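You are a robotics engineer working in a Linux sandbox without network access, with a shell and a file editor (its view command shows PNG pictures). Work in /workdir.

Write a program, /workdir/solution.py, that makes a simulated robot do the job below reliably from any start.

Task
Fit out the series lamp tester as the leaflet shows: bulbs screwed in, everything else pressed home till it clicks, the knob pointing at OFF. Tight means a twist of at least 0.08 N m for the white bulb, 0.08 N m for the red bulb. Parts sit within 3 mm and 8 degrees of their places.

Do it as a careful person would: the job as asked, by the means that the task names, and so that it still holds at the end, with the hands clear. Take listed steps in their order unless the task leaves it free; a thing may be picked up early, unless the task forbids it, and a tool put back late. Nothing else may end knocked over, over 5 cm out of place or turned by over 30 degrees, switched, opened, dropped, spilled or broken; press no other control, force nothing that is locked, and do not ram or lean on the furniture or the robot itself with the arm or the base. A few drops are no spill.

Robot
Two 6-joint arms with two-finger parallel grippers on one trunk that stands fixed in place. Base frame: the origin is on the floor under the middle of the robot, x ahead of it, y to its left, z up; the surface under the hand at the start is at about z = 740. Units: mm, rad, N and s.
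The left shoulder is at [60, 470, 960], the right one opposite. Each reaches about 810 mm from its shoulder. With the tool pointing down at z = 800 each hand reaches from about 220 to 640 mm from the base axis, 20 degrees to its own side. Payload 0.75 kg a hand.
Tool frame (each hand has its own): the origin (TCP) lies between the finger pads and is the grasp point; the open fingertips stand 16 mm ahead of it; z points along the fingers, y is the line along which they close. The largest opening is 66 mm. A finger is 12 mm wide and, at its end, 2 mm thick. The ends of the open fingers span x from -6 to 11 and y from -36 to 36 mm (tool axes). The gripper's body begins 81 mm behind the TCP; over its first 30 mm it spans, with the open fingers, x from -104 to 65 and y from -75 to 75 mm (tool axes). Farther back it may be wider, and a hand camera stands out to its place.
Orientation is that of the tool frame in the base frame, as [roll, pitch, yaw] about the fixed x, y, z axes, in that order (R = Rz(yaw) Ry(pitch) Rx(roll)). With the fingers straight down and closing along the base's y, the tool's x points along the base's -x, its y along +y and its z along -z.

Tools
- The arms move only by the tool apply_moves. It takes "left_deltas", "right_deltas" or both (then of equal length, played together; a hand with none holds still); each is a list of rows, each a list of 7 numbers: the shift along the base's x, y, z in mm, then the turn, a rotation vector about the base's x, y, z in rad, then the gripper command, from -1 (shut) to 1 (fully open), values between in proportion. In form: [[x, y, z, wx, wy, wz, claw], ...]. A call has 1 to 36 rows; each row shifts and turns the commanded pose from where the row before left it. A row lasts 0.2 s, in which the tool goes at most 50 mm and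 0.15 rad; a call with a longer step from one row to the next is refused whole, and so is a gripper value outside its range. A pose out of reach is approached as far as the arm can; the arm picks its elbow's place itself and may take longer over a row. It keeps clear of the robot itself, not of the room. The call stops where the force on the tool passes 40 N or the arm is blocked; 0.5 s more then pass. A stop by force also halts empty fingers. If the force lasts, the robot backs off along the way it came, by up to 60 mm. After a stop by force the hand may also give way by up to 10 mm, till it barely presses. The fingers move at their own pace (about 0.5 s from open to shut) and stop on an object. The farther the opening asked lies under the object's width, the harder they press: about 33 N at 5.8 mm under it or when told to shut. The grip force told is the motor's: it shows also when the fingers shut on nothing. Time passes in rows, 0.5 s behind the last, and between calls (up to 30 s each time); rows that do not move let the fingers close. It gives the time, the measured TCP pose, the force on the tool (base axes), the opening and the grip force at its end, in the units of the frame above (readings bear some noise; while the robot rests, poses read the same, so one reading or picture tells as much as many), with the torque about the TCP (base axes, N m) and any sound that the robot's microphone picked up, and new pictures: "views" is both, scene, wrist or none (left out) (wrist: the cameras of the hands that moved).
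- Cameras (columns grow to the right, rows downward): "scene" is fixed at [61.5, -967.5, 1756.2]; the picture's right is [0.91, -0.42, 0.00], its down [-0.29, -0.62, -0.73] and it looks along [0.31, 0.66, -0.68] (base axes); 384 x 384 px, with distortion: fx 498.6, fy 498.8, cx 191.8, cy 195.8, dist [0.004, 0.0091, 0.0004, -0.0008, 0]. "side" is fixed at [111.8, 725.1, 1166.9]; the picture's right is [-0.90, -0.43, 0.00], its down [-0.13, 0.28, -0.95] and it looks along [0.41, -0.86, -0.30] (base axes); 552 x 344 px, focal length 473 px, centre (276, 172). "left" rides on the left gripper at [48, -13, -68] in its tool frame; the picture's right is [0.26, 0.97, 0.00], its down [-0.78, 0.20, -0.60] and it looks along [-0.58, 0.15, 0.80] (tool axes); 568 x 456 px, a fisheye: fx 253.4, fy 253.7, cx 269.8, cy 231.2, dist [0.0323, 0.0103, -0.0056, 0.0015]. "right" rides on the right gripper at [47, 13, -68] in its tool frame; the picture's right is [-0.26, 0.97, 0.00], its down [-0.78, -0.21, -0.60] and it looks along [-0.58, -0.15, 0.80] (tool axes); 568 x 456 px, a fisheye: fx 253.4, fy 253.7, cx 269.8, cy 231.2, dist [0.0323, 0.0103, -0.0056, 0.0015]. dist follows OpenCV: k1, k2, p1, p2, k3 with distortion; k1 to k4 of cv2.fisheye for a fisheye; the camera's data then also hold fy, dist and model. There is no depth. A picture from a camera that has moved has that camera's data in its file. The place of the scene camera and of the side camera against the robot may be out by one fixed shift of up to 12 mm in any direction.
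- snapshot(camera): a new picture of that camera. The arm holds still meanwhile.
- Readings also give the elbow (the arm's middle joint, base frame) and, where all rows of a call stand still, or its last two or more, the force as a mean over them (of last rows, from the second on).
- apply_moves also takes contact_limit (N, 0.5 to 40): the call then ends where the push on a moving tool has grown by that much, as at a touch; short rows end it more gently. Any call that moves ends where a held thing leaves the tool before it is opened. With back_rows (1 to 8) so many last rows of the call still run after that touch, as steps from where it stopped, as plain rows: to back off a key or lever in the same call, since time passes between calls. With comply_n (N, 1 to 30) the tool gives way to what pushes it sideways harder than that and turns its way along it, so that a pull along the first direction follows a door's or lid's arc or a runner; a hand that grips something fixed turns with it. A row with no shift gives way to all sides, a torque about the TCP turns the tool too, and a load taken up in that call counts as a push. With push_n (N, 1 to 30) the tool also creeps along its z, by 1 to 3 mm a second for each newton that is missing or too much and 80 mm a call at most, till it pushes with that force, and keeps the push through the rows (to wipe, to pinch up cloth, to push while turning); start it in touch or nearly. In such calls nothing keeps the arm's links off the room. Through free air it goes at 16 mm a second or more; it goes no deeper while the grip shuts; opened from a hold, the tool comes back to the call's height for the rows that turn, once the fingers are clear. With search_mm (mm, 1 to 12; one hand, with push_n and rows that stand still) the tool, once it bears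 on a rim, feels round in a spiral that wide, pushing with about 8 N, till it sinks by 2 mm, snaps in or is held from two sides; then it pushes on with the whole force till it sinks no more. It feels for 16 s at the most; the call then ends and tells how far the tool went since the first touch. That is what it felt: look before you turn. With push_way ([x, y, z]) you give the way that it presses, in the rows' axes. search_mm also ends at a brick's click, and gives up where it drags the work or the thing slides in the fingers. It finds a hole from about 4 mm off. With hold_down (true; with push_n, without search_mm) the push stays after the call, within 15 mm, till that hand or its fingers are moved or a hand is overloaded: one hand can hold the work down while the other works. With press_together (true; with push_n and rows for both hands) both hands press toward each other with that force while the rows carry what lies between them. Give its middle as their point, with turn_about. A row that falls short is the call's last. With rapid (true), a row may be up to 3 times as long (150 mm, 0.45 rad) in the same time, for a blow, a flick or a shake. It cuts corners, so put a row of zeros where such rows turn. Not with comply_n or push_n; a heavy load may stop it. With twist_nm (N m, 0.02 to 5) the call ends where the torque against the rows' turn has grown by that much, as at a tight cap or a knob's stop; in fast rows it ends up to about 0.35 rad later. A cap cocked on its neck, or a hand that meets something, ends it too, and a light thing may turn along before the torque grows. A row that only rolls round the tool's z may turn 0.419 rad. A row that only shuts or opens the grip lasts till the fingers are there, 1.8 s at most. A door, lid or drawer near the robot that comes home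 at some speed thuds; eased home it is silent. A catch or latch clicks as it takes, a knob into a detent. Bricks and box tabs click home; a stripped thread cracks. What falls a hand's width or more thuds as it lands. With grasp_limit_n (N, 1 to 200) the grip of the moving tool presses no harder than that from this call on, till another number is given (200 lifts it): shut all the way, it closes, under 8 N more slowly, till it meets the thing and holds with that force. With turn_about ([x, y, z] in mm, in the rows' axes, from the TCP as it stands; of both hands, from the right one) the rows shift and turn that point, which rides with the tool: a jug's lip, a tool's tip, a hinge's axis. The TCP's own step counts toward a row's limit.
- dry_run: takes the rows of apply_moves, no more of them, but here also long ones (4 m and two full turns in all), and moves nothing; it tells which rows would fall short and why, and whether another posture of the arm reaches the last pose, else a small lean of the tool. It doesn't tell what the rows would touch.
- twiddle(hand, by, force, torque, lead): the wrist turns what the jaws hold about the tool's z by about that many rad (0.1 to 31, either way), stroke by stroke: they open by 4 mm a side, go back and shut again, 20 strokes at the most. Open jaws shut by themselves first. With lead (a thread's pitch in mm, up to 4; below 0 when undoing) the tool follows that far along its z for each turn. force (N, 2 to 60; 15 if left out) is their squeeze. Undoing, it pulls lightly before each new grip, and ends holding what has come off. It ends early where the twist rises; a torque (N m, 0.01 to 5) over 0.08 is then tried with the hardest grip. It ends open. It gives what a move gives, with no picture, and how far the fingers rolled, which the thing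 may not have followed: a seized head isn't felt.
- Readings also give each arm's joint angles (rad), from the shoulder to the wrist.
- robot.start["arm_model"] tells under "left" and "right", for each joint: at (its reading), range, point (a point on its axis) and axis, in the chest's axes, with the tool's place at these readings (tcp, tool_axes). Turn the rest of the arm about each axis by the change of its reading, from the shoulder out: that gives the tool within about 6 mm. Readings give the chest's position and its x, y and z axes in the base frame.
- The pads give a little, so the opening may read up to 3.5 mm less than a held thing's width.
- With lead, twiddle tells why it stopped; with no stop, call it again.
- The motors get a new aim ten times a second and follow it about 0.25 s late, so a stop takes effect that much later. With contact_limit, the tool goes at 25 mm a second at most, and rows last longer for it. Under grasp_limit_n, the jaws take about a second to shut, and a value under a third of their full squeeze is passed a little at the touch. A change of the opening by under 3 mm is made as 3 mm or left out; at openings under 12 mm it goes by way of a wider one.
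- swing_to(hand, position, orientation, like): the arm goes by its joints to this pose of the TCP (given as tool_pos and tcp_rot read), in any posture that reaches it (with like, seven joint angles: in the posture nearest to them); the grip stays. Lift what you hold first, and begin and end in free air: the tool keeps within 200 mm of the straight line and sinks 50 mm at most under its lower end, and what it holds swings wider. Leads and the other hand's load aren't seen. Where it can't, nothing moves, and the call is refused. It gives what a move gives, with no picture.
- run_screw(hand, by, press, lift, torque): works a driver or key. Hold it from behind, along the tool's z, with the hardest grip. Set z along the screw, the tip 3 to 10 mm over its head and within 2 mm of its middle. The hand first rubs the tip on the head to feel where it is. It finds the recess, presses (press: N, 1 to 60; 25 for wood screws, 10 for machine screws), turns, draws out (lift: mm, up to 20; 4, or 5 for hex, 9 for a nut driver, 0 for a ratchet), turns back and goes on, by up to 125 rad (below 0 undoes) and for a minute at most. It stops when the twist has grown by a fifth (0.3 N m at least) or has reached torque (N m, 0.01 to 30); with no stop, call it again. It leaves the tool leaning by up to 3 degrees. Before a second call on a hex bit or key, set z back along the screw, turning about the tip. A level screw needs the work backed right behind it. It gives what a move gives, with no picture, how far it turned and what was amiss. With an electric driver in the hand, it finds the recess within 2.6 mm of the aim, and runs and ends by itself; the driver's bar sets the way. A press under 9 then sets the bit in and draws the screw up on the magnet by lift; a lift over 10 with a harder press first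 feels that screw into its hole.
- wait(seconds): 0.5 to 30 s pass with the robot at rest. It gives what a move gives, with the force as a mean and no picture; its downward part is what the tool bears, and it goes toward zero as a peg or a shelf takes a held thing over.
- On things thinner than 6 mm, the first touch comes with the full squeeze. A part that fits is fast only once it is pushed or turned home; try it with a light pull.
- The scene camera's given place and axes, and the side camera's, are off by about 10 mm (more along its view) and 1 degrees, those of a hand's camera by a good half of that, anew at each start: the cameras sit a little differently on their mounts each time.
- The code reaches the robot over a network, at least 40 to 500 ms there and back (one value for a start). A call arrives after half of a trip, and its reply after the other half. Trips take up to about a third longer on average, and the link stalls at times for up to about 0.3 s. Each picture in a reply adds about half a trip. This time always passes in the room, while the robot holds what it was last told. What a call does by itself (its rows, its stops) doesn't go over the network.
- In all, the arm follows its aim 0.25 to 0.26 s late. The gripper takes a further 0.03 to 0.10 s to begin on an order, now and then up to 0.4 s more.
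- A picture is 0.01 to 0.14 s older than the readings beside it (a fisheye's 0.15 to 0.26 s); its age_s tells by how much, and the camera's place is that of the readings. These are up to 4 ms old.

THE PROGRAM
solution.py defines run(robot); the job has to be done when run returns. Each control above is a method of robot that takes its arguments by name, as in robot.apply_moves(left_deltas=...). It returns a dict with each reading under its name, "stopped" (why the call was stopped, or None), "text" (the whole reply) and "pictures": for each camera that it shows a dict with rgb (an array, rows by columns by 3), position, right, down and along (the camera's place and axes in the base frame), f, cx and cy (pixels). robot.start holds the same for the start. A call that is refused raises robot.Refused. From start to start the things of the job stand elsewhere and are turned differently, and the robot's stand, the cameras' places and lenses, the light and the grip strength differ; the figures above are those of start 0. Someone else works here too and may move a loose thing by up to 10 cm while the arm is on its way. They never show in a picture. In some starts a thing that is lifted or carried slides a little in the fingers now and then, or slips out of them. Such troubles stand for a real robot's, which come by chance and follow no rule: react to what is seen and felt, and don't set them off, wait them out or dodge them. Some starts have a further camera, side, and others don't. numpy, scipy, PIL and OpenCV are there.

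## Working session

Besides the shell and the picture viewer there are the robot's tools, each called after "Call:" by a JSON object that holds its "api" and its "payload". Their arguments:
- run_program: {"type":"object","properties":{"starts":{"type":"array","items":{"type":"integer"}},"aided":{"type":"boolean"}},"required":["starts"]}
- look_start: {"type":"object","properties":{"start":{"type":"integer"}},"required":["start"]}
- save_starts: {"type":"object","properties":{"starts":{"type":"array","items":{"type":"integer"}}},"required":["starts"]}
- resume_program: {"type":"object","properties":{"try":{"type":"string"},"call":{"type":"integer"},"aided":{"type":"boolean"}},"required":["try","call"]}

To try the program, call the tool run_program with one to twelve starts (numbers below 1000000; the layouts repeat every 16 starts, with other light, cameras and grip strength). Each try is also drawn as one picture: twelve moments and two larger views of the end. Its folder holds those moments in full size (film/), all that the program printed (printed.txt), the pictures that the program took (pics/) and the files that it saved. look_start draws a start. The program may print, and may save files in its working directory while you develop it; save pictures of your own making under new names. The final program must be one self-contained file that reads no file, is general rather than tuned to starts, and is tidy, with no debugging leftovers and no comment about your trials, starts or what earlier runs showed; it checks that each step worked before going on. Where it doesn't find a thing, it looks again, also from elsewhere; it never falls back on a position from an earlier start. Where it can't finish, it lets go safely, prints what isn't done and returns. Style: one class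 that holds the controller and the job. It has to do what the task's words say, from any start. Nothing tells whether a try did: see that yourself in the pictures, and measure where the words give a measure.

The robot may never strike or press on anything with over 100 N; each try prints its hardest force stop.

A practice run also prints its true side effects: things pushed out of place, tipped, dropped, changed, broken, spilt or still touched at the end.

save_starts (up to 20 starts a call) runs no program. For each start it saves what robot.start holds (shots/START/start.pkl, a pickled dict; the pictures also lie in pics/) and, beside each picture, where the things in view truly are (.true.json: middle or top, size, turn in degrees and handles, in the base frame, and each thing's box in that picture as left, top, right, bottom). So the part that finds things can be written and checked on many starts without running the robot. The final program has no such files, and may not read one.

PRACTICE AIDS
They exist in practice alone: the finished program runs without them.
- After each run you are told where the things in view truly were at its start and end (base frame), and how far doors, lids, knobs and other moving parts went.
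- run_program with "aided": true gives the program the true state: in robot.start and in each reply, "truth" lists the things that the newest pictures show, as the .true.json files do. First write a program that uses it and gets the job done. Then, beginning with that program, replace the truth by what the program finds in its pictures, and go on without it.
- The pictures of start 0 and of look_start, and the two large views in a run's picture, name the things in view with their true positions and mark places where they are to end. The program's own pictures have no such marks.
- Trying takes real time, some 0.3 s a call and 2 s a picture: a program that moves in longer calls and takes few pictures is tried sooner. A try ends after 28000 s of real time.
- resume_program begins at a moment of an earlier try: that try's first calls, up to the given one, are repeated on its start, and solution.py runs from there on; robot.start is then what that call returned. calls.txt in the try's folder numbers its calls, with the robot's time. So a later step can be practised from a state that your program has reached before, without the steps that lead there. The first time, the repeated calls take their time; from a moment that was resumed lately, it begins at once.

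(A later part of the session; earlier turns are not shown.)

```bash
cd /workdir && cp solution.py final_047.py && sed -n 560,1010p solution.py
```

```text
        C = finger_corners(gap, side)
        C = np.concatenate([np.linspace(a, b, 3, endpoint=False) for a, b in zip(C, C[1:])] + [C[-1:]])
        rings = np.concatenate([np.linspace(C[:, k], C[:, (k + 1) % 4], 4, endpoint=False, axis=1) for k in range(4)], 1)
        U = np.round(lens.project(apply(inv(mount), rings)) * 16).astype(np.int32)
        V = np.roll(U, 1, 1)
        for quad in np.stack([U[:-1], V[:-1], V[1:], U[1:]], 2).reshape(-1, 4, 2):
            cv2.fillConvexPoly(mask, quad, 1, 8, 4)
    return mask


def finger_edges(gap):
    """Points along the edges of the fingers' front parts, with their tangents."""
    points, ways = [], []
    t = spaced(6, 1)[:, None, None]
    for side in (-1, 1):
        C = finger_corners(gap, side)
        runs = [(C[:9, 0], C[1:10, 0]), (C[:7, 1], C[1:8, 1]), (C[:7, 2], C[1:8, 2]), (C[0], np.roll(C[0], 1, 0))]
        for a, b in runs:
            points.append((a + (b - a) * t).reshape(-1, 3))
            ways.append((b - a + 0 * t).reshape(-1, 3))
    return np.concatenate(points), unit(np.concatenate(ways))


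def finger_points(gap):
    points = []
    for side in (-1, 1):
        C = finger_corners(gap, side).reshape(len(FINGER), -1)
        for z in np.r_[TIP[2]:-10:-3.2, -13:-82:-7.5]:
            ring = np.array([np.interp(-z, -FINGER[:, 0], c) for c in C.T]).reshape(4, 3)
            for a, b in zip(ring, np.roll(ring, 1, 0)):
                points.append(np.linspace(a, b, int(np.linalg.norm(b - a) / (4.5 if z > -10 else 9)) + 1, endpoint=False))
    return np.concatenate(points)


def finger_distance(P, gap):
    """Roughly how far points in the tool's frame are from the fingers."""
    x, y, z = np.moveaxis(P, -1, 0)
    x0, x1, thick = (np.interp(-z, -FINGER[:, 0], column) for column in FINGER.T[1:])
    inside = np.abs(y) - gap / 2 - FINGER_LEAN * (TIP[2] - z)
    return np.max([x0 - x, x - x1, -inside, inside - thick, z - TIP[2]], 0)


def body_points(side):
    """Points on the gripper's rail, its two cameras and the wrist."""
    body = Solid([Box(-7.5, 0, -100, -70, 65, 150, BLACK), Box(52, -14 * side, -92, -64, 28, 28, BLACK),
                  Box(-82, 0, -132, -92, 44, 46, BLACK), Box(-10, 0, -210, -100, 80, 70, BLACK)])
    points = np.concatenate([piece.skin(step) for piece, step in zip(body.pieces, (15, 14, 16, 28))])
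    return points[body.distance(points) > -1]


# ---------------------------------------------------------------- seeing

def mismatch(tone, paint):
    """The squared distance of tones from a paint, in units of its spread; channels that are cut off are raised to suit it."""
    p, light = PAINTS[paint], tone[..., 2]
    warmer = WARMER_IN_SHADE[paint] * np.maximum(4.1 - light, 0)
    a, b = tone[..., 0] - p[..., 0] - warmer, tone[..., 1] - p[..., 1] + warmer
    green = np.clip(np.maximum(a, b), 0, tone[..., 4])
    red, blue = np.clip(green - a, 0, tone[..., 3]), np.clip(green - b, 0, tone[..., 5])
    a, b, light = a + red - green, b + blue - green, light + (red + green + blue) / 3
    c, s = np.cos(p[..., 2]), np.sin(p[..., 2])
    hue = (((a * c + b * s) / p[..., 3]) ** 2 + ((b * c - a * s) / p[..., 4]) ** 2) / np.maximum(5.0 - light, 1) ** 2
    return hue + (np.maximum(p[..., 5] - light, 0) / 0.12) ** 2 + (np.maximum(light - p[..., 6], 0) / 0.1) ** 2


def likeness(tone, paint, slack=1.0):
    """How well tones suit a paint, from 0 to 1."""
    return 1 / (1 + (mismatch(tone, paint) / (12 * slack ** 2)) ** 2)


def density(tone, paint):
    """How likely tones are for a paint; china may also mirror a coloured light."""
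    def matt(paint):
        p = PAINTS[paint]
        return 0.16 / (1 + mismatch(tone, paint) / 6) ** 4 / (p[..., 3] * p[..., 4] * (p[..., 6] - p[..., 5] + 0.3))

    return matt(paint) + (0.15 * (paint == CHINA) * matt(SHEEN) if np.any(paint == CHINA) else 0)


def sample(image, uv):
    flat = uv.reshape(-1, 2).astype(np.float32)
    n, depth = len(flat), image.shape[2:]
    grid = np.resize(flat, (n // 1024 + 1, 1024, 2))
    return cv2.remap(image, grid, None, cv2.INTER_LINEAR).reshape(-1, *depth)[:n].reshape(uv.shape[:-1] + depth)


class View:
    """One picture of a hand's camera, with the camera's pose."""

    def __init__(self, rgb, lens, camera, fingers, gain):
        self.raw, self.lens, self.camera, self.fingers = rgb, lens, camera, fingers
        self.hidden = (cv2.dilate(fingers, np.ones((7, 7), np.uint8)) > 0) | lens.rim
        self.balance(gain)

    def balance(self, gain):
        self.gain = np.float32(gain)
        self.image = np.uint16(cv2.GaussianBlur(self.raw * (64 * self.gain), (0, 0), 0.6))

    @property
    def eye(self):
        return self.camera[:3, 3]

    def project(self, P):
        return self.lens.project((P - self.eye) @ self.camera[:3, :3])

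    def rays(self, uv):
        return self.lens.rays(uv) @ self.camera[:3, :3].T

    def sees(self, uv):
        u, v = np.round(uv[..., 0]).astype(int), np.round(uv[..., 1]).astype(int)
        ok = (u >= 0) & (u < self.lens.width) & (v >= 0) & (v < self.lens.height)
        ok[ok] = ~self.hidden[v[ok], u[ok]]
        return ok

    def colours(self, uv):
        return sample(self.image, uv) / np.float32(64)

    def tones(self, colours):
        """Hue as two log ratios, log brightness, and how much of each channel may have been cut off."""
        v = np.log(colours + 12)
        cut = np.clip((colours / self.gain - 240) / 30, 0, 0.45)
        return np.concatenate([v[..., ::2] - v[..., 1:2], v.mean(-1, keepdims=True), cut], -1)

    def cast(self, things, uv):
        """Depth, thing, piece and paint behind each pixel; `things` lists (solid, pose)."""
        rays = self.rays(uv)
        depth, (thing, piece, paint) = np.full(len(uv), np.inf), np.full((3, len(uv)), -1)
        for k, (solid, T) in enumerate(things):
            d, i, p = solid.cast((self.eye - T[:3, 3]) @ T[:3, :3], rays @ T[:3, :3])
            first = d < depth
            depth[first], thing[first], piece[first], paint[first] = d[first], k, i[first], p[first]
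        return depth, thing, piece, paint

    def normals(self, P, ways):
        uv = self.project(P)
        return uv, unit(self.project(P + 0.01 * ways) - uv)[:, ::-1] * [1, -1]

    def edges(self, things, reach, spacing=3.0, slack=1.0):
        """Find the outline of the first of `things` near where it should be; the others may hide it."""
        solid, T = things[0]
        P, ways, owner = solid.outline((self.eye - T[:3, 3]) @ T[:3, :3], spacing / self.lens.f[0])
        P = apply(T, P)
        uv, normal = self.normals(P, ways @ T[:3, :3].T)
        ok = self.sees(uv)
        P, uv, normal, owner = P[ok], uv[ok], normal[ok], owner[ok]
        _, thing, piece, paint = self.cast(things, np.r_[uv - 0.7 * normal, uv + 0.7 * normal])
        own, paint = ((thing == 0) & (piece == np.tile(owner, 2))).reshape(2, -1), paint.reshape(2, -1)
        ok = own.any(0) & ((paint[0] != paint[1]) | (thing.reshape(2, -1) != 0).any(0))
        flip = ~own[0]
        normal[flip], paint[:, flip] = -normal[flip], paint[::-1, flip]
        return Edges(self, P[ok], uv[ok], normal[ok], paint[0, ok], paint[1, ok], reach, slack)


class Edges:
    """Model points and, across each, the places in the picture that look like its edge."""

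    def __init__(self, view, P, uv, normal, inner, outer, reach, slack):
        self.P, self.uv, self.normal, self.view = P, uv, normal, view
        t = np.arange(-reach - 3, reach + 4)
        line = uv[:, None] + t[:, None] * normal[:, None]
        along = normal[:, None, ::-1] * [0.6, -0.6]
        c = (view.colours(line + along) + view.colours(line - along)) / 2
        slope = np.linalg.norm(c[:, 2:] - c[:, :-2], axis=-1)[:, 1:-1]
        before, here, after = slope[:, :-2], slope[:, 1:-1], slope[:, 2:]
        a, b = c[:, 1:-5], c[:, 5:-1]
        step = np.linalg.norm(b - a, axis=-1) / (np.linalg.norm(a + b, axis=-1) / 2 + 30)
        seen = view.sees(line)
        i, j = np.nonzero((here >= before) & (here > after) & (step > 0.06) & seen[:, 1:-5] & seen[:, 5:-1])
        a, b = view.tones(a[i, j]), view.tones(b[i, j])
        suits = likeness(a, inner[i], slack)
        beyond = np.where(outer[i] >= 0, likeness(b, outer[i], slack), 0.8)
        beyond *= np.clip(1.3 - likeness(b, inner[i], slack) / (suits + 0.02), 0.1, 1)
        score = np.zeros(here.shape)
        score[i, j] = np.clip(step[i, j] / 0.25, 0, 1) * np.sqrt(suits * beyond)
        shift = (before - after) / np.minimum(2 * (before - 2 * here + after), -1e-6)
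        best = np.argsort(-score, 1)[:, :3]
        self.score = np.take_along_axis(score, best, 1)
        self.offset = np.take_along_axis(t[3:-3] + np.clip(shift, -0.5, 0.5), best, 1)

    def jacobian(self, pivot):
        g = np.stack([((self.view.project(self.P + 0.01 * e) - self.uv) * self.normal).sum(1) for e in np.eye(3)], 1) * 100
        return np.c_[g, np.cross(self.P - pivot, g)]


def agreement(offset, score, moved, scale):
    """For each model point: its best edge's weight and offset, were the point moved so."""
    w = score / (1 + ((offset - moved[..., None]) / scale) ** 2) ** 2
    best = w.argmax(-1)[..., None]
    return np.take_along_axis(w, best, -1)[..., 0], np.take_along_axis(np.broadcast_to(offset, w.shape), best, -1)[..., 0]


def align(edge_sets, pivot, prior, pull, scales, start=None):
    """The nudge about `pivot` that lays model edges on seen ones, held toward `pull` by the weights `prior`.

    Also gives the information from the edges alone and the share of them that was found."""
    J = np.concatenate([e.jacobian(pivot) for e in edge_sets])
    offset, score = (np.concatenate([getattr(e, name) for e in edge_sets]) for name in ("offset", "score"))
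    x = np.zeros(6) if start is None else start
    for scale in scales:
        w, target = agreement(offset, score, J @ x, scale)
        w = w / (4 * scale ** 2)
        H = J.T @ (J * w[:, None])
        x = np.linalg.solve(H + prior, J.T @ (w * target) + prior @ pull)
    return x, H, agreement(offset, score, J @ x, 1.5)[0].sum() / (len(J) + 5)


def weights(shift, angle):
    """Information of a pose known to so many mm and rad."""
    return np.diag(np.r_[np.ones(3) / np.square(shift), np.ones(3) / np.square(angle)])


def moved(T, pivot, x):
    return shifted(turned_about(T, pivot, x[3:]), x[:3])


def locate_camera(view, things, landmarks, shift, angle):
    """Correct the view's camera by so many of the first `things`, from a pose good to about `shift` and `angle`."""
    guess, prior = view.camera, weights(shift, angle)
    reach = int(np.clip(3 * view.lens.f[0] * np.hypot(angle, shift / 200), 4, 36))
    slack = 1.0 if reach < 10 else 1.6
    while True:
        sets = [view.edges(things[k:] + things[:k], reach, 3.0 if reach < 10 else 7.0, slack) for k in range(landmarks)]
        count, start = sum(len(edges.P) for edges in sets), None
        if count < 30:
            view.camera = guess
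            return np.zeros((6, 6)), 0.0
        if reach > 12:
            turns = np.stack(combinations(*[np.linspace(-1, 1, 15) * reach / view.lens.f[0]] * 3), -1)
            few = slice(None, None, count // 250 + 1)
            votes = sum(agreement(e.offset[few], e.score[few], turns @ e.jacobian(view.eye)[few, 3:].T, reach / 6)[0].sum(1) for e in sets)
            start = np.r_[0, 0, 0, turns[votes.argmax()]]
        scales = np.geomspace(reach / 3.5, max(reach / 12, 0.6), 10)
        x, H, found = align(sets, view.eye, prior, difference(view.camera, guess), scales, start)
        view.camera = nudged(view.camera, -x)
        if reach <= 3:
            return H, found
        reach = max(3, reach // 3)


def locate_mount(lens, mount, shots):
    """The camera's pose on the hand, from (picture, opening) pairs that show the fingers against something light."""
    given = mount
    for reach in (48, 32, 16, 8, 4, 3):
        sets = []
        for rgb, gap in shots:
            view = View(rgb, lens, mount, np.zeros(rgb.shape[:2], np.uint8), 1.0)
            mask = finger_mask(lens, mount, gap)
            P, ways = finger_edges(gap)
            uv, normal = view.normals(P, ways)
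            ok = view.sees(uv + 4 * normal) & view.sees(uv - 4 * normal)
            P, uv, normal = P[ok], uv[ok], normal[ok]
            a, b = (mask[tuple(np.round(uv + s * normal).astype(int).T[::-1])] for s in (-1.6, 1.6))
            normal[b > a] *= -1
            ok = a != b
            sets.append(Edges(view, P[ok], uv[ok], normal[ok], np.full(ok.sum(), BLACK), np.full(ok.sum(), -1), reach, 2.0))
        x, _, found = align(sets, mount[:3, 3], weights(6, 0.015), difference(mount, given), np.geomspace(reach, reach / 6, 10))
        mount = nudged(mount, -x)
    return mount, found


def plan_view(view, solid, height):
    """The rough pose of the bench in a view whose camera is given in the robot's frame, and how well it matches."""
    cell, paints = 4.0, (CREAM, CREAM, RED, BLUE, GREEN, YELLOW, BOARD)
    x, y = np.meshgrid(np.arange(50, 1100, cell), np.arange(-750, 750, cell), indexing="ij")
    uv = view.project(np.stack([x, y, np.full_like(x, height + PLATE)], -1))
    tone, seen = view.tones(view.colours(uv)), view.sees(uv)
    maps = [cv2.GaussianBlur(np.float32(likeness(tone, paint, 1.5) * seen), (0, 0), 1.5) for paint in paints]
    u, v = combinations(*[np.arange(-50, 51) * cell] * 2)
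    best = 0.0, None
    for yaw in np.radians(np.arange(-32, 33, 4)):
        top = solid.cast(np.array([0, 0, 1e5]), unit(np.c_[u, v, np.full_like(u, PLATE - 1e5)] @ rot_z(yaw)))[2].reshape(101, 101)
        score = 0
        for paint, seen_paint in zip(paints, maps):
            mask = top == paint
            template = np.float32(mask / max(mask.sum(), 1) - ~mask / (~mask).sum())
            score = score + np.sqrt(cv2.filter2D(seen_paint, -1, template, borderType=cv2.BORDER_CONSTANT).clip(0)) / len(paints)
        k = score.argmax()
        if score.flat[k] > best[0]:
            best = score.flat[k], pose(rot_z(yaw), [x.flat[k], y.flat[k], height])
    return best


def white_balance(view, things, casts):
    """Balance the view by the plate and the board in it; `casts` gathers the camera's colour cast over its pictures."""
    uv = view.lens.pixels[::8, ::8].reshape(-1, 2)
    uv = uv[view.sees(uv)]
    paint, colours, gains = view.cast(things, uv)[3], sample(view.raw, uv), []
    for which, wanted in ((CREAM, [215, 202, 167]), (BOARD, [132, 108, 73])):
        if (paint == which).sum() > 80:
            seen = np.median(colours[paint == which], 0)
            gains.append(np.log(wanted / np.maximum(seen, 1)))
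            if seen.max() < 235:
                casts.append(gains[-1] - gains[-1][1])
    cast = np.median(casts or [np.zeros(3)], 0)
    gain = np.exp(cast + np.clip(np.mean([(gain - cast).min() for gain in gains] or [0]), -0.55, 0.45))
    view.balance(gain)
    return gain


# ---------------------------------------------------------------- finding the parts

def backdrop(tone, behind):
    """How well tones suit what lies behind them: a paint of the bench, or the table (below 0)."""
    bare = np.maximum(density(tone, TABLE), density(tone, MAT))
    return np.where(behind < 0, bare, np.max([density(tone, BOARD), density(tone, WOOD), density(tone, behind)], 0))


def floor_height(x, y):
    """The height of the table, the job board or the tester's plate."""
    return np.where((np.abs(x) < 105) & (np.abs(y) < 165), PLATE, BOARD_TOP * ((np.abs(x) < 125) & (np.abs(y) < 360)))


class Part:
    """A part where it was last seen or left; `socket` is its place once it is fitted."""

    def __init__(self, kind, T):
        self.kind, self.socket, self.inspected = kind, None, False
        self.put(T)

    def put(self, T):
        self.pose, self.middle, self.thing, self.patches = T, T[:3, 3], (self.kind.solid, T), None

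    def overlaps(self, other):
        points = np.r_[self.kind.skin, self.kind.skin / 3]
        return other.kind.solid.distance(apply(inv(other.pose) @ self.pose, points)).min() < -4


class Clues:
    """For a view at half its size: which pixels show a paint that the bench and the table don't account for."""

    def __init__(self, view, bench):
        self.view, self.tone = view, view.tones(view.image[::2, ::2] / np.float32(64))
        down = -view.rays(view.lens.pixels[::2, ::2])[..., 2]
        self.footprint = np.float32((2 * (view.eye[2] - 20) / view.lens.f[0] / np.maximum(down, 0.05)) ** 2)
        self.blind, self.maps = view.hidden[::2, ::2] | (down < 0.2), {}
        depth, _, _, paint = view.cast([(bench, np.eye(4))], view.lens.pixels[::4, ::4].reshape(-1, 2))
        size = view.hidden[::4, ::4].shape
        self.depth, paint = np.float32(depth.reshape(size).clip(0, 5000)), paint.reshape(size).repeat(2, 0).repeat(2, 1)
        self.ground = np.zeros(paint.shape, np.float32)
        for p in np.unique(paint):
            near = cv2.dilate(np.uint8(paint == p), np.ones((5, 5), np.uint8)) > 0
            self.ground[near] = np.maximum(self.ground[near], (1 + (p >= 0)) * backdrop(self.tone[near], p))
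        plain = np.uint8(((self.ground > 1.5) | (backdrop(self.tone, BOARD) > 1.5) | (paint >= 0)) & ~self.blind)
        patches = cv2.connectedComponents(cv2.morphologyEx(plain, cv2.MORPH_OPEN, np.ones((3, 3), np.uint8)))[1]
        near_bench = np.bincount(patches.ravel(), paint.ravel() >= 0) > 20
        self.plain = np.float32(np.where(patches > 0, (near_bench | (np.bincount(patches.ravel()) > 2500))[patches], -1))

    def of(self, paint):
        """From -1, against the paint, to 1; patches too large for a part count little."""
        if paint not in self.maps:
            own = density(self.tone, paint)
            values = np.float32((own - self.ground - 0.1) / (own + self.ground + 0.1) * ~self.blind)
            patches = cv2.connectedComponents(cv2.erode(np.uint8(values > 0), np.ones((3, 3), np.uint8)))[1]
            large = np.bincount(patches.ravel(), self.footprint.ravel()) > 4500
            large = cv2.dilate(np.uint8(large[patches] & (patches > 0)), np.ones((5, 5), np.uint8)) > 0
            self.maps[paint] = np.minimum(values, np.where(large, np.float32(0.3), np.float32(1)))
        return self.maps[paint]

    def shows(self, P, slack):
        uv = self.view.project(P)
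        return self.view.sees(uv) & (sample(self.depth, uv / 4) > np.linalg.norm(P - self.view.eye, axis=-1) - slack)

    def explain(self, part):
        """Take the pixels of a known part out of the search."""
        hull = cv2.convexHull(np.int32(self.view.project(apply(part.pose, part.kind.skin)) / 2 + 0.5))
        self.blind = cv2.fillConvexPoly(np.uint8(self.blind), hull, 1) > 0
        for values in self.maps.values():
            values[self.blind] = 0


def spots(clues, kind, area, count):
    """The places in an area (x and y ranges) where the views agree on a patch of the kind's paint and size."""
    cell = 4.0
    x, y = np.meshgrid(np.arange(*area[0], cell), np.arange(*area[1], cell), indexing="ij")
    radius, thin = kind.size / cell, -kind.solid.pieces[0].distance(np.zeros(3))
    layers = np.stack([np.stack([x, y, floor_height(x, y) + thin + lift], -1) for lift in (0, 13, 28)]).astype(np.float32)
    total, weight = np.zeros((2,) + layers.shape[:3], np.float32)
    for clue in clues:
        w = clue.shows(layers, 8) * (250 / np.linalg.norm(layers - clue.view.eye, axis=-1)) ** 2
        total += w * sample(clue.of(kind.paint), clue.view.project(layers) / 2)
        weight += w
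    votes = np.maximum(total / (weight + 0.3) + 0.5, 0)
    score = np.subtract(*(ndimage.gaussian_filter(votes, (0, blur * radius, blur * radius)) for blur in (0.3, 1.1)))
    best = score.max(0)
    i, j = np.nonzero((best == ndimage.maximum_filter(best, int(1.3 * radius) | 1)) & (best > 0.12))
    order = np.argsort(-best[i, j])[:count]
    return layers[score.argmax(0)[i, j], i, j][order].astype(float)


def witnesses(clues, point, count):
    """The few views that show a point best, from ways that differ."""
    clues = [clue for clue in clues if clue.shows(point + 8 * np.r_[np.eye(3), -np.eye(3)], 25).sum() >= 5]
    chosen = []
    while clues and len(chosen) < count:
        def cost(clue):
            way = clue.view.eye - point
            apart = min([angle_between(way, other.view.eye - point) for other in chosen] + [0.6])
            return np.linalg.norm(way) / (0.4 + apart)
        chosen.append(min(clues, key=cost))
        clues.remove(chosen[-1])
    return chosen


class Silhouettes:
    """The patches of a kind's paints about a spot, their rims stressed, cut from several views for a pinhole camera that faces the spot."""

    HALF = 80

    def __init__(self, clues, kind, spot):
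        self.kind, self.cuts = kind, []
        a, b = np.meshgrid(*[np.arange(-self.HALF, self.HALF + 1.0)] * 2)
        for clue in clues:
            facing = pose(frame(spot - clue.view.eye, EX), clue.view.eye)
            f = np.linalg.norm(spot - clue.view.eye)
            uv = clue.view.project(apply(facing, np.stack([a, b, np.full_like(a, f)], -1))) / 2
            matrix = np.array([[f, 0, self.HALF], [0, f, self.HALF], [0, 0, 1]]) @ inv(facing)[:3]
            maps = {paint: sample(clue.of(paint), uv) for paint in set(kind.dot_paints)}
            maps = {paint: values - 0.75 * cv2.GaussianBlur(values, (0, 0), 0.2 * kind.size) for paint, values in maps.items()}
            self.cuts.append((clue.view.eye, np.float32(matrix), maps))

    def cover(self, poses):
        """For each pose: the share of the part's silhouettes that shows its paints, less the share that doesn't."""
        kind, poses, total = self.kind, np.float32(poses), 0
        for eye, matrix, maps in self.cuts:
            way = np.einsum("ni,nij->nj", np.float32(unit(eye - poses[:, :3, 3])), poses[:, :3, :3])
            rows = (matrix @ poses).transpose(1, 0, 2).reshape(-1, 4)
            for paint, values in maps.items():
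                own = kind.dot_paints == paint
                u, v, w = (rows @ kind.dots[own].T).reshape(3, len(poses), -1)
                facing = np.maximum(way @ kind.normals[own].T, 0)
                total = total + (cv2.remap(values, u / w, v / w, cv2.INTER_LINEAR) * facing).sum(1)
        return 4 * total / len(self.cuts) / len(kind.dots)

    def search(self, spot, space):
        """For each side that the part may have uppermost: the pose about the spot that covers the patches best."""
        random, sides = np.random.default_rng(1), len(self.kind.rests)
        turns = Rotation.from_rotvec(random.normal(size=(sides * 400, 3)) * 0.2).as_matrix().reshape(sides, 400, 3, 3)
        turns = turns @ rot_z(around(400)) @ self.kind.rests[:, None]
        strays = random.normal(size=(sides, 400, 3)) * (2 + 0.3 * self.kind.size * random.random((sides, 400, 1)) ** 2)
        poses = pose(turns, spot + strays - turns @ self.kind.dots[:, :3].mean(0) * random.random((sides, 400, 1)))
        for count, spread in zip(np.geomspace(12, 1.1, 14).astype(int), np.geomspace(1.0, 0.1, 14)):
            flat = poses.reshape(-1, 4, 4)
            scores = (self.cover(flat) - unrest(self.kind, flat, space)).reshape(poses.shape[:-2])
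            if poses.ndim == 5:
                poses, scores = np.take_along_axis(poses, scores.argmax(2)[..., None, None, None], 2)[:, :, 0], scores.max(2)
            best = np.take_along_axis(poses, np.argsort(-scores, 1)[:, :count, None, None], 1)[:, :, None]
            steps = random.normal(size=(sides, count, 60 // count + 5, 6)) * spread
            steps[..., 0, :], steps[..., 1::3, :3], steps[..., 2::3, 3:] = 0, 0, 0
            turns = Rotation.from_rotvec(0.25 * steps[..., 3:].reshape(-1, 3)).as_matrix().reshape(sides, count, -1, 3, 3)
            poses = pose(turns @ best[..., :3, :3], best[..., :3, 3] + 3.5 * steps[..., :3])
        order = np.argsort(-scores.max(1))
```

Call:
{"api": "run_program", "payload": {"starts": [100,101,102,103,104,105,106,139]}}

```text
start 100: the program ran to its end; ended at 1581 s after 735 calls; force stops 0; side effects: none; picture: runs/048_start100/film.png
truly, at the start (base frame, mm): white bulb middle [595.0, 302.0, 768.0], turned 135.0 degrees; red bulb middle [590.0, 368.0, 768.0], turned 165.0 degrees; china fuse carrier middle [680.0, -227.0, 760.0], turned 4.0 degrees; china fuse carrier middle [711.0, -288.0, 752.0], turned 16.0 degrees; yellow test capacitor middle [367.0, 241.0, 753.0], turned 18.0 degrees; blue test capacitor middle [492.0, 297.0, 764.0], turned -100.0 degrees; green test capacitor middle [417.0, 385.0, 762.0], turned 130.0 degrees; black shorting link middle [641.0, -272.0, 768.0], turned 65.0 degrees; black shorting link middle [487.0, -344.0, 751.0], turned -98.0 degrees; black shorting link middle [433.0, -268.0, 755.0], turned 141.0 degrees; regulator knob middle [547.0, -315.0, 758.0], turned -109.0 degrees; orange neon lens middle [475.0, -296.0, 757.0], turned -102.0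 degrees; series lamp tester middle [560.0, 35.0, 782.0], turned -90.0 degrees; tester job board middle [560.0, 35.0, 753.0], turned -90.0 degrees; blue work t-shirt middle [527.0, -462.0, 784.0], its own corners (two of the hem, then the upper outer ends) [[433.0, -470.0, 743.0], [537.0, -444.0, 742.0], [446.0, -587.0, 752.0], [459.0, -403.0, 741.0]], the middle of its top edge [636.0, -494.0, 744.0], 12% lying open
truly, at the end (base frame, mm): white bulb middle [612.0, 150.0, 831.0], turned 94.0 degrees; red bulb middle [612.0, 75.0, 831.0], turned 107.0 degrees; china fuse carrier middle [611.0, -10.0, 810.0], turned 90.0 degrees; china fuse carrier middle [611.0, -80.0, 810.0], turned -90.0 degrees; yellow test capacitor middle [515.0, 160.0, 815.0], turned 1.0 degrees; blue test capacitor middle [515.0, 109.0, 816.0], turned -146.0 degrees; green test capacitor middle [515.0, 55.0, 815.0], turned 161.0 degrees; black shorting link middle [548.0, -10.0, 810.0], turned 89.0 degrees; black shorting link middle [478.0, -10.0, 810.0], turned 90.0 degrees; black shorting link middle [513.0, -10.0, 810.0], turned 90.0 degrees; regulator knob middle [506.0, -83.0, 802.0], turned -90.0 degrees; orange neon lens middle [564.0, 32.0, 801.0], turned -53.0 degrees; blue work t-shirt middle [526.0, -461.0, 782.0], its own corners (two of the hem, then the upper outer ends) [[433.0, -470.0, 742.0], [537.0, -444.0, 742.0], [447.0, -588.0, 752.0], [459.0, -403.0, 741.0]], the middle of its top edge [636.0, -494.0, 744.0], 12% lying open
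The tester is fitted out.

start 101: the program ran to its end; ended at 1586 s after 745 calls; force stops 0; side effects: none; picture: runs/048_start101/film.png
truly, at the start (base frame, mm): white bulb middle [585.0, 160.0, 786.0], turned -90.0 degrees; red bulb middle [546.0, 232.0, 769.0], turned 93.0 degrees; china fuse carrier middle [602.0, -425.0, 760.0], turned -110.0 degrees; china fuse carrier middle [395.0, -399.0, 760.0], turned -170.0 degrees; yellow test capacitor middle [344.0, 167.0, 752.0], turned 47.0 degrees; blue test capacitor middle [272.0, 294.0, 755.0], turned -178.0 degrees; green test capacitor middle [344.0, 105.0, 757.0], turned -35.0 degrees; black shorting link middle [561.0, -325.0, 755.0], turned -106.0 degrees; black shorting link middle [377.0, -338.0, 753.0], turned -10.0 degrees; black shorting link middle [472.0, -347.0, 755.0], turned 0.0 degrees; regulator knob middle [450.0, -436.0, 754.0], turned 148.0 degrees; orange neon lens middle [446.0, -379.0, 757.0], turned 147.0 degrees; blue work t-shirt middle [477.0, -562.0, 784.0], its own corners (two of the hem, then the upper outer ends) [[383.0, -570.0, 743.0], [487.0, -544.0, 742.0], [396.0, -687.0, 752.0], [409.0, -503.0, 741.0]], the middle of its top edge [586.0, -594.0, 744.0], 12% lying open; series lamp tester middle [510.0, -65.0, 782.0], turned -90.0 degrees; tester job board middle [510.0, -65.0, 753.0], turned -90.0 degrees; dark running coil middle [465.0, -770.0, 774.0], turned 0.0 degrees
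truly, at the end (base frame, mm): white bulb middle [562.0, 52.0, 831.0], turned -151.0 degrees; red bulb middle [562.0, -23.0, 831.0], turned 73.0 degrees; china fuse carrier middle [561.0, -108.0, 810.0], turned -90.0 degrees; china fuse carrier middle [561.0, -178.0, 810.0], turned -90.0 degrees; yellow test capacitor middle [465.0, 61.0, 815.0], turned 66.0 degrees; blue test capacitor middle [465.0, 11.0, 815.0], turned 98.0 degrees; green test capacitor middle [465.0, -44.0, 815.0], turned 145.0 degrees; black shorting link middle [429.0, -109.0, 810.0], turned 90.0 degrees; black shorting link middle [464.0, -109.0, 810.0], turned 91.0 degrees; black shorting link middle [499.0, -108.0, 810.0], turned 90.0 degrees; regulator knob middle [456.0, -182.0, 802.0], turned -88.0 degrees; orange neon lens middle [514.0, -66.0, 801.0], turned 89.0 degrees; blue work t-shirt middle [477.0, -562.0, 784.0], its own corners (two of the hem, then the upper outer ends) [[383.0, -570.0, 743.0], [487.0, -544.0, 742.0], [396.0, -687.0, 752.0], [409.0, -503.0, 741.0]], the middle of its top edge [586.0, -594.0, 744.0], 12% lying open
The tester is fitted out.

start 102: the program ran to its end; ended at 1638 s after 774 calls; force stops 0; side effects: none; picture: runs/048_start102/film.png
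truly, at the start (base frame, mm): white bulb middle [631.0, 248.0, 769.0], turned -173.0 degrees; red bulb middle [688.0, 332.0, 765.0], turned 14.0 degrees; china fuse carrier middle [705.0, -246.0, 752.0], turned 12.0 degrees; china fuse carrier middle [596.0, -351.0, 760.0], turned -124.0 degrees; yellow test capacitor middle [361.0, 129.0, 752.0], turned 46.0 degrees; blue test capacitor middle [384.0, 223.0, 755.0], turned -147.0 degrees; green test capacitor middle [426.0, 374.0, 757.0], turned -15.0 degrees; black shorting link middle [528.0, -274.0, 755.0], turned -124.0 degrees; black shorting link middle [715.0, -341.0, 746.0], turned -104.0 degrees; black shorting link middle [460.0, -367.0, 755.0], turned 113.0 degrees; regulator knob middle [571.0, -279.0, 758.0], turned 86.0 degrees; orange neon lens middle [460.0, -287.0, 757.0], turned 6.0 degrees; series lamp tester middle [560.0, -15.0, 782.0], turned -90.0 degrees; tester job board middle [560.0, -15.0, 753.0], turned -90.0 degrees; blue work t-shirt middle [527.0, -512.0, 784.0], its own corners (two of the hem, then the upper outer ends) [[434.0, -520.0, 743.0], [537.0, -494.0, 742.0], [446.0, -637.0, 752.0], [459.0, -453.0, 741.0]], the middle of its top edge [636.0, -543.0, 744.0], 12% lying open
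truly, at the end (base frame, mm): white bulb middle [609.0, 103.0, 831.0], turned 147.0 degrees; red bulb middle [610.0, 28.0, 831.0], turned 152.0 degrees; china fuse carrier middle [610.0, -57.0, 810.0], turned 91.0 degrees; china fuse carrier middle [611.0, -127.0, 810.0], turned -89.0 degrees; yellow test capacitor middle [511.0, 111.0, 815.0], turned 71.0 degrees; blue test capacitor middle [512.0, 61.0, 815.0], turned 83.0 degrees; green test capacitor middle [513.0, 7.0, 815.0], turned 102.0 degrees; black shorting link middle [512.0, -59.0, 810.0], turned 91.0 degrees; black shorting link middle [477.0, -59.0, 810.0], turned 91.0 degrees; black shorting link middle [547.0, -58.0, 810.0], turned 92.0 degrees; regulator knob middle [505.0, -132.0, 802.0], turned -91.0 degrees; orange neon lens middle [563.0, -16.0, 801.0], turned -19.0 degrees; blue work t-shirt middle [527.0, -512.0, 784.0], its own corners (two of the hem, then the upper outer ends) [[434.0, -520.0, 743.0], [537.0, -494.0, 742.0], [446.0, -637.0, 752.0], [459.0, -453.0, 741.0]], the middle of its top edge [636.0, -543.0, 744.0], 12% lying open
The tester is fitted out.

start 103: the program ran to its end; ended at 1803 s after 771 calls; force stops 0; side effects: none; picture: runs/048_start103/film.png
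truly, at the start (base frame, mm): white bulb middle [635.0, 210.0, 786.0], turned -90.0 degrees; red bulb middle [601.0, 313.0, 769.0], turned -100.0 degrees; china fuse carrier middle [617.0, -362.0, 760.0], turned -119.0 degrees; china fuse carrier middle [671.0, -271.0, 760.0], turned 6.0 degrees; yellow test capacitor middle [487.0, 420.0, 753.0], turned 42.0 degrees; blue test capacitor middle [406.0, 137.0, 755.0], turned -165.0 degrees; green test capacitor middle [541.0, 203.0, 766.0], turned -129.0 degrees; black shorting link middle [528.0, -280.0, 755.0], turned 121.0 degrees; black shorting link middle [426.0, -312.0, 750.0], turned -86.0 degrees; black shorting link middle [443.0, -364.0, 755.0], turned 9.0 degrees; regulator knob middle [501.0, -318.0, 758.0], turned -172.0 degrees; orange neon lens middle [696.0, -360.0, 748.0], turned -43.0 degrees; series lamp tester middle [560.0, -15.0, 782.0], turned -90.0 degrees; tester job board middle [560.0, -15.0, 753.0], turned -90.0 degrees
truly, at the end (base frame, mm): white bulb middle [608.0, 104.0, 831.0], turned 113.0 degrees; red bulb middle [610.0, 29.0, 831.0], turned 133.0 degrees; china fuse carrier middle [611.0, -126.0, 810.0], turned -89.0 degrees; china fuse carrier middle [610.0, -56.0, 810.0], turned 91.0 degrees; yellow test capacitor middle [511.0, 112.0, 815.0], turned 67.0 degrees; blue test capacitor middle [512.0, 62.0, 815.0], turned -169.0 degrees; green test capacitor middle [513.0, 7.0, 815.0], turned 172.0 degrees; black shorting link middle [512.0, -58.0, 810.0], turned 91.0 degrees; black shorting link middle [547.0, -57.0, 810.0], turned 90.0 degrees; black shorting link middle [477.0, -59.0, 810.0], turned 91.0 degrees; regulator knob middle [506.0, -131.0, 802.0], turned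 -89.0 degrees; orange neon lens middle [563.0, -15.0, 801.0], turned 4.0 degrees; blue work t-shirt middle [527.0, -512.0, 784.0], its own corners (two of the hem, then the upper outer ends) [[434.0, -520.0, 743.0], [537.0, -494.0, 742.0], [446.0, -637.0, 752.0], [459.0, -453.0, 741.0]], the middle of its top edge [636.0, -543.0, 744.0], 12% lying open
The tester is fitted out.

start 104: the program ran to its end; ended at 1638 s after 814 calls; force stops 1, the hardest at 40 N; side effects: none; picture: runs/048_start104/film.png
truly, at the start (base frame, mm): white bulb middle [609.0, 261.0, 769.0], turned -27.0 degrees; red bulb middle [699.0, 239.0, 762.0], turned -65.0 degrees; china fuse carrier middle [573.0, -261.0, 760.0], turned 162.0 degrees; china fuse carrier middle [493.0, -286.0, 760.0], turned -102.0 degrees; yellow test capacitor middle [445.0, 232.0, 761.0], turned 68.0 degrees; blue test capacitor middle [387.0, 202.0, 755.0], turned -178.0 degrees; green test capacitor middle [383.0, 128.0, 757.0], turned 108.0 degrees; black shorting link middle [512.0, -361.0, 755.0], turned 0.0 degrees; black shorting link middle [711.0, -321.0, 746.0], turned -84.0 degrees; black shorting link middle [681.0, -379.0, 755.0], turned 22.0 degrees; regulator knob middle [426.0, -339.0, 755.0], turned -71.0 degrees; orange neon lens middle [436.0, -268.0, 757.0], turned 91.0 degrees; series lamp tester middle [560.0, -15.0, 782.0], turned -90.0 degrees; tester job board middle [560.0, -15.0, 753.0], turned -90.0 degrees; blue work t-shirt middle [527.0, -512.0, 784.0], its own corners (two of the hem, then the upper outer ends) [[434.0, -520.0, 743.0], [537.0, -494.0, 742.0], [446.0, -637.0, 752.0], [459.0, -453.0, 741.0]], the middle of its top edge [636.0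, -543.0, 744.0], 12% lying open
truly, at the end (base frame, mm): white bulb middle [607.0, 103.0, 831.0], turned 123.0 degrees; red bulb middle [609.0, 29.0, 831.0], turned -119.0 degrees; china fuse carrier middle [611.0, -127.0, 810.0], turned -89.0 degrees; china fuse carrier middle [609.0, -57.0, 810.0], turned 91.0 degrees; yellow test capacitor middle [510.0, 111.0, 815.0], turned 77.0 degrees; blue test capacitor middle [511.0, 61.0, 815.0], turned 93.0 degrees; green test capacitor middle [512.0, 6.0, 815.0], turned 143.0 degrees; black shorting link middle [547.0, -58.0, 810.0], turned 91.0 degrees; black shorting link middle [512.0, -59.0, 810.0], turned 92.0 degrees; black shorting link middle [477.0, -60.0, 810.0], turned 91.0 degrees; regulator knob middle [506.0, -132.0, 802.0], turned -88.0 degrees; orange neon lens middle [562.0, -16.0, 801.0], turned 138.0 degrees; blue work t-shirt middle [527.0, -512.0, 783.0], its own corners (two of the hem, then the upper outer ends) [[434.0, -520.0, 743.0], [537.0, -494.0, 742.0], [447.0, -637.0, 752.0], [459.0, -453.0, 741.0]], the middle of its top edge [636.0, -543.0, 744.0], 12% lying open
The tester is fitted out.

start 105: the program ran to its end; ended at 1606 s after 832 calls; force stops 0; side effects: none; picture: runs/048_start105/film.png
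truly, at the start (base frame, mm): white bulb middle [723.0, 283.0, 760.0], turned 70.0 degrees; red bulb middle [635.0, 290.0, 786.0], turned -90.0 degrees; china fuse carrier middle [598.0, -278.0, 760.0], turned -88.0 degrees; china fuse carrier middle [683.0, -308.0, 760.0], turned -1.0 degrees; yellow test capacitor middle [357.0, 329.0, 753.0], turned 20.0 degrees; blue test capacitor middle [291.0, 206.0, 755.0], turned 23.0 degrees; green test capacitor middle [341.0, 59.0, 758.0], turned 36.0 degrees; black shorting link middle [431.0, -261.0, 755.0], turned 109.0 degrees; black shorting link middle [490.0, -309.0, 755.0], turned 38.0 degrees; black shorting link middle [466.0, -392.0, 751.0], turned 107.0 degrees; regulator knob middle [527.0, -366.0, 758.0], turned -59.0 degrees; orange neon lens middle [625.0, -362.0, 757.0], turned 64.0 degrees; series lamp tester middle [560.0, -15.0, 782.0], turned -90.0 degrees; tester job board middle [560.0, -15.0, 753.0], turned -90.0 degrees
truly, at the end (base frame, mm): white bulb middle [608.0, 103.0, 831.0], turned 116.0 degrees; red bulb middle [609.0, 28.0, 831.0], turned 154.0 degrees; china fuse carrier middle [609.0, -57.0, 810.0], turned -89.0 degrees; china fuse carrier middle [610.0, -127.0, 810.0], turned -89.0 degrees; yellow test capacitor middle [511.0, 111.0, 815.0], turned -3.0 degrees; blue test capacitor middle [511.0, 61.0, 815.0], turned 27.0 degrees; green test capacitor middle [512.0, 6.0, 815.0], turned 102.0 degrees; black shorting link middle [547.0, -58.0, 810.0], turned 91.0 degrees; black shorting link middle [512.0, -59.0, 810.0], turned 91.0 degrees; black shorting link middle [477.0, -60.0, 810.0], turned 92.0 degrees; regulator knob middle [505.0, -132.0, 802.0], turned -87.0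 degrees; orange neon lens middle [562.0, -16.0, 801.0], turned 116.0 degrees; blue work t-shirt middle [526.0, -510.0, 779.0], its own corners (two of the hem, then the upper outer ends) [[434.0, -520.0, 742.0], [538.0, -493.0, 742.0], [447.0, -639.0, 752.0], [459.0, -453.0, 741.0]], the middle of its top edge [636.0, -543.0, 744.0], 12% lying open
The tester is fitted out.

start 106: the program ran to its end; ended at 1905 s after 833 calls; force stops 0; side effects: none; picture: runs/048_start106/film.png
truly, at the start (base frame, mm): white bulb middle [690.0, 140.0, 760.0], turned 120.0 degrees; red bulb middle [585.0, 240.0, 786.0], turned -90.0 degrees; china fuse carrier middle [461.0, -427.0, 760.0], turned -90.0 degrees; china fuse carrier middle [578.0, -434.0, 758.0], turned -90.0 degrees; yellow test capacitor middle [468.0, 175.0, 761.0], turned 24.0 degrees; blue test capacitor middle [359.0, 127.0, 755.0], turned 71.0 degrees; green test capacitor middle [337.0, 241.0, 757.0], turned -54.0 degrees; black shorting link middle [362.0, -337.0, 746.0], turned 162.0 degrees; black shorting link middle [514.0, -291.0, 770.0], turned 98.0 degrees; black shorting link middle [410.0, -290.0, 770.0], turned -90.0 degrees; regulator knob middle [485.0, -370.0, 758.0], turned -90.0 degrees; orange neon lens middle [540.0, -346.0, 757.0], turned -142.0 degrees; series lamp tester middle [510.0, -65.0, 782.0], turned -90.0 degrees; tester job board middle [510.0, -65.0, 753.0], turned -90.0 degrees
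truly, at the end (base frame, mm): white bulb middle [562.0, 50.0, 831.0], turned 25.0 degrees; red bulb middle [562.0, -25.0, 831.0], turned -58.0 degrees; china fuse carrier middle [561.0, -180.0, 810.0], turned -90.0 degrees; china fuse carrier middle [560.0, -110.0, 811.0], turned -90.0 degrees; yellow test capacitor middle [465.0, 60.0, 815.0], turned 95.0 degrees; blue test capacitor middle [465.0, 10.0, 815.0], turned 73.0 degrees; green test capacitor middle [465.0, -45.0, 815.0], turned 75.0 degrees; black shorting link middle [428.0, -110.0, 810.0], turned 89.0 degrees; black shorting link middle [463.0, -110.0, 810.0], turned 90.0 degrees; black shorting link middle [498.0, -110.0, 810.0], turned -90.0 degrees; regulator knob middle [455.0, -183.0, 802.0], turned -88.0 degrees; orange neon lens middle [514.0, -68.0, 801.0], turned 51.0 degrees; blue work t-shirt middle [477.0, -562.0, 784.0], its own corners (two of the hem, then the upper outer ends) [[384.0, -570.0, 743.0], [487.0, -544.0, 742.0], [396.0, -687.0, 752.0], [409.0, -503.0, 741.0]], the middle of its top edge [586.0, -593.0, 744.0], 12% lying open
truly, parts that move: door lever turns from 0 (shut) to 40 (open) degrees: -0 at the start, -0 to -0 on the way, -0 at the end
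The tester is fitted out.

start 139: the program ran to its end; ended at 2394 s after 944 calls; force stops 1, the hardest at 47 N; side effects: none; picture: runs/048_start139/film.png
truly, at the start (base frame, mm): white bulb middle [574.0, 332.0, 768.0], turned 177.0 degrees; red bulb middle [749.0, 302.0, 760.0], turned 106.0 degrees; china fuse carrier middle [630.0, -140.0, 768.0], turned -90.0 degrees; china fuse carrier middle [473.0, -165.0, 774.0], turned 115.0 degrees; yellow test capacitor middle [368.0, 448.0, 753.0], turned -36.0 degrees; blue test capacitor middle [486.0, 330.0, 764.0], turned -107.0 degrees; green test capacitor middle [324.0, 482.0, 758.0], turned -10.0 degrees; black shorting link middle [453.0, -257.0, 755.0], turned 7.0 degrees; black shorting link middle [655.0, -246.0, 755.0], turned 87.0 degrees; black shorting link middle [445.0, -182.0, 755.0], turned 24.0 degrees; regulator knob middle [583.0, -248.0, 758.0], turned -40.0 degrees; orange neon lens middle [638.0, -286.0, 748.0], turned 165.0 degrees; series lamp tester middle [560.0, 85.0, 782.0], turned -90.0 degrees; tester job board middle [560.0, 85.0, 753.0], turned -90.0 degrees
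truly, at the end (base frame, mm): white bulb middle [605.0, 204.0, 831.0], turned -17.0 degrees; red bulb middle [607.0, 129.0, 831.0], turned 87.0 degrees; china fuse carrier middle [609.0, 44.0, 810.0], turned -88.0 degrees; china fuse carrier middle [611.0, -26.0, 810.0], turned -88.0 degrees; yellow test capacitor middle [508.0, 211.0, 815.0], turned 32.0 degrees; blue test capacitor middle [509.0, 161.0, 815.0], turned 64.0 degrees; green test capacitor middle [511.0, 106.0, 815.0], turned 81.0 degrees; black shorting link middle [546.0, 42.0, 810.0], turned 92.0 degrees; black shorting link middle [476.0, 40.0, 810.0], turned 92.0 degrees; black shorting link middle [511.0, 41.0, 810.0], turned 92.0 degrees; regulator knob middle [506.0, -32.0, 802.0], turned -86.0 degrees; orange neon lens middle [561.0, 85.0, 801.0], turned 60.0 degrees; blue work t-shirt middle [527.0, -412.0, 784.0], its own corners (two of the hem, then the upper outer ends) [[433.0, -420.0, 743.0], [537.0, -394.0, 742.0], [446.0, -537.0, 752.0], [459.0, -353.0, 741.0]], the middle of its top edge [636.0, -444.0, 744.0], 12% lying open
The tester is fitted out.
```

View /workdir/runs/048_start139/film.png

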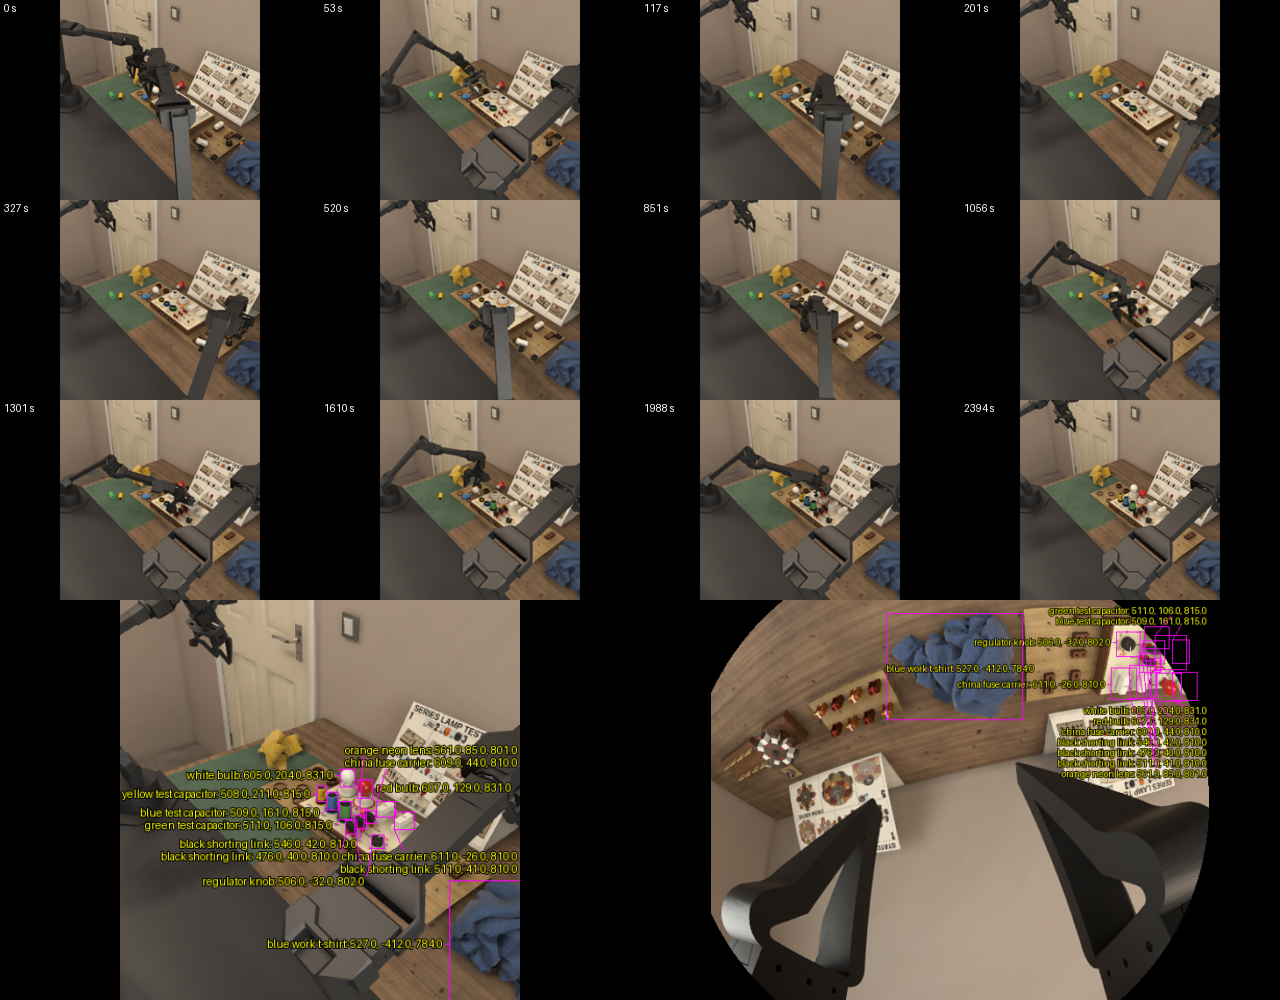

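```bash
cd /workdir; ls runs/048_start139 | head; cat runs/048_start139/printed.txt; head -c 1500 runs/048_start139/calls.txt; echo; grep -n -i "stop" runs/048_start139/calls.txt | head -20; grep -n -i "stop" runs/048_start104/calls.txt | head
```

```text
calls.txt
film
film.png
pics
printed.txt
solution.py
The tester is fitted out.
1 5.2 s apply_moves
2 8.9 s apply_moves
3 10.8 s apply_moves
4 11.3 s snapshot
5 13.1 s apply_moves
6 13.5 s snapshot
7 15.2 s apply_moves
8 15.7 s snapshot
9 20.0 s apply_moves
10 20.4 s snapshot
11 24.6 s apply_moves
12 25.1 s snapshot
13 28.8 s apply_moves
14 29.3 s snapshot
15 33.2 s apply_moves
16 33.6 s snapshot
17 37.9 s apply_moves
18 38.3 s snapshot
19 47.0 s apply_moves
20 49.2 s apply_moves
21 49.6 s snapshot
22 53.1 s apply_moves
23 53.5 s snapshot
24 58.4 s apply_moves
25 61.8 s apply_moves
26 63.3 s apply_moves
27 63.7 s snapshot
28 65.5 s apply_moves
29 66.0 s snapshot
30 67.7 s apply_moves
31 68.2 s snapshot
32 72.5 s apply_moves
33 72.9 s snapshot
34 77.0 s apply_moves
35 77.4 s snapshot
36 82.8 s apply_moves
37 83.2 s snapshot
38 86.1 s apply_moves
39 86.5 s snapshot
40 91.4 s apply_moves
41 91.8 s snapshot
42 95.3 s apply_moves
43 95.8 s snapshot
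44 104.3 s apply_moves
45 109.5 s apply_moves
46 109.9 s snapshot
47 114.2 s apply_moves
48 114.6 s snapshot
49 117.1 s apply_moves
50 117.5 s snapshot
51 120.8 s apply_moves
52 121.2 s snapshot
53 124.5 s apply_moves
54 124.9 s snapshot
55 128.8 s apply_moves
56 129.2 s snapshot
57 132.3 s apply_moves
58 132.7 s snapshot
59 136.4 s apply_moves
60 136.8 s snapshot
61 142.3 s apply_moves
62 146.7 s apply_moves
63 147.1 s snapshot
64 149.8 s apply_moves
65 150.2 s snapshot
66 153.9 s apply_moves
67 154.3 s snapshot
68 157.8 s apply_moves
69 158.2 s snapshot
70 161.5 s apply_moves
71 162.0 s snapshot
72 164.8 s apply_
```

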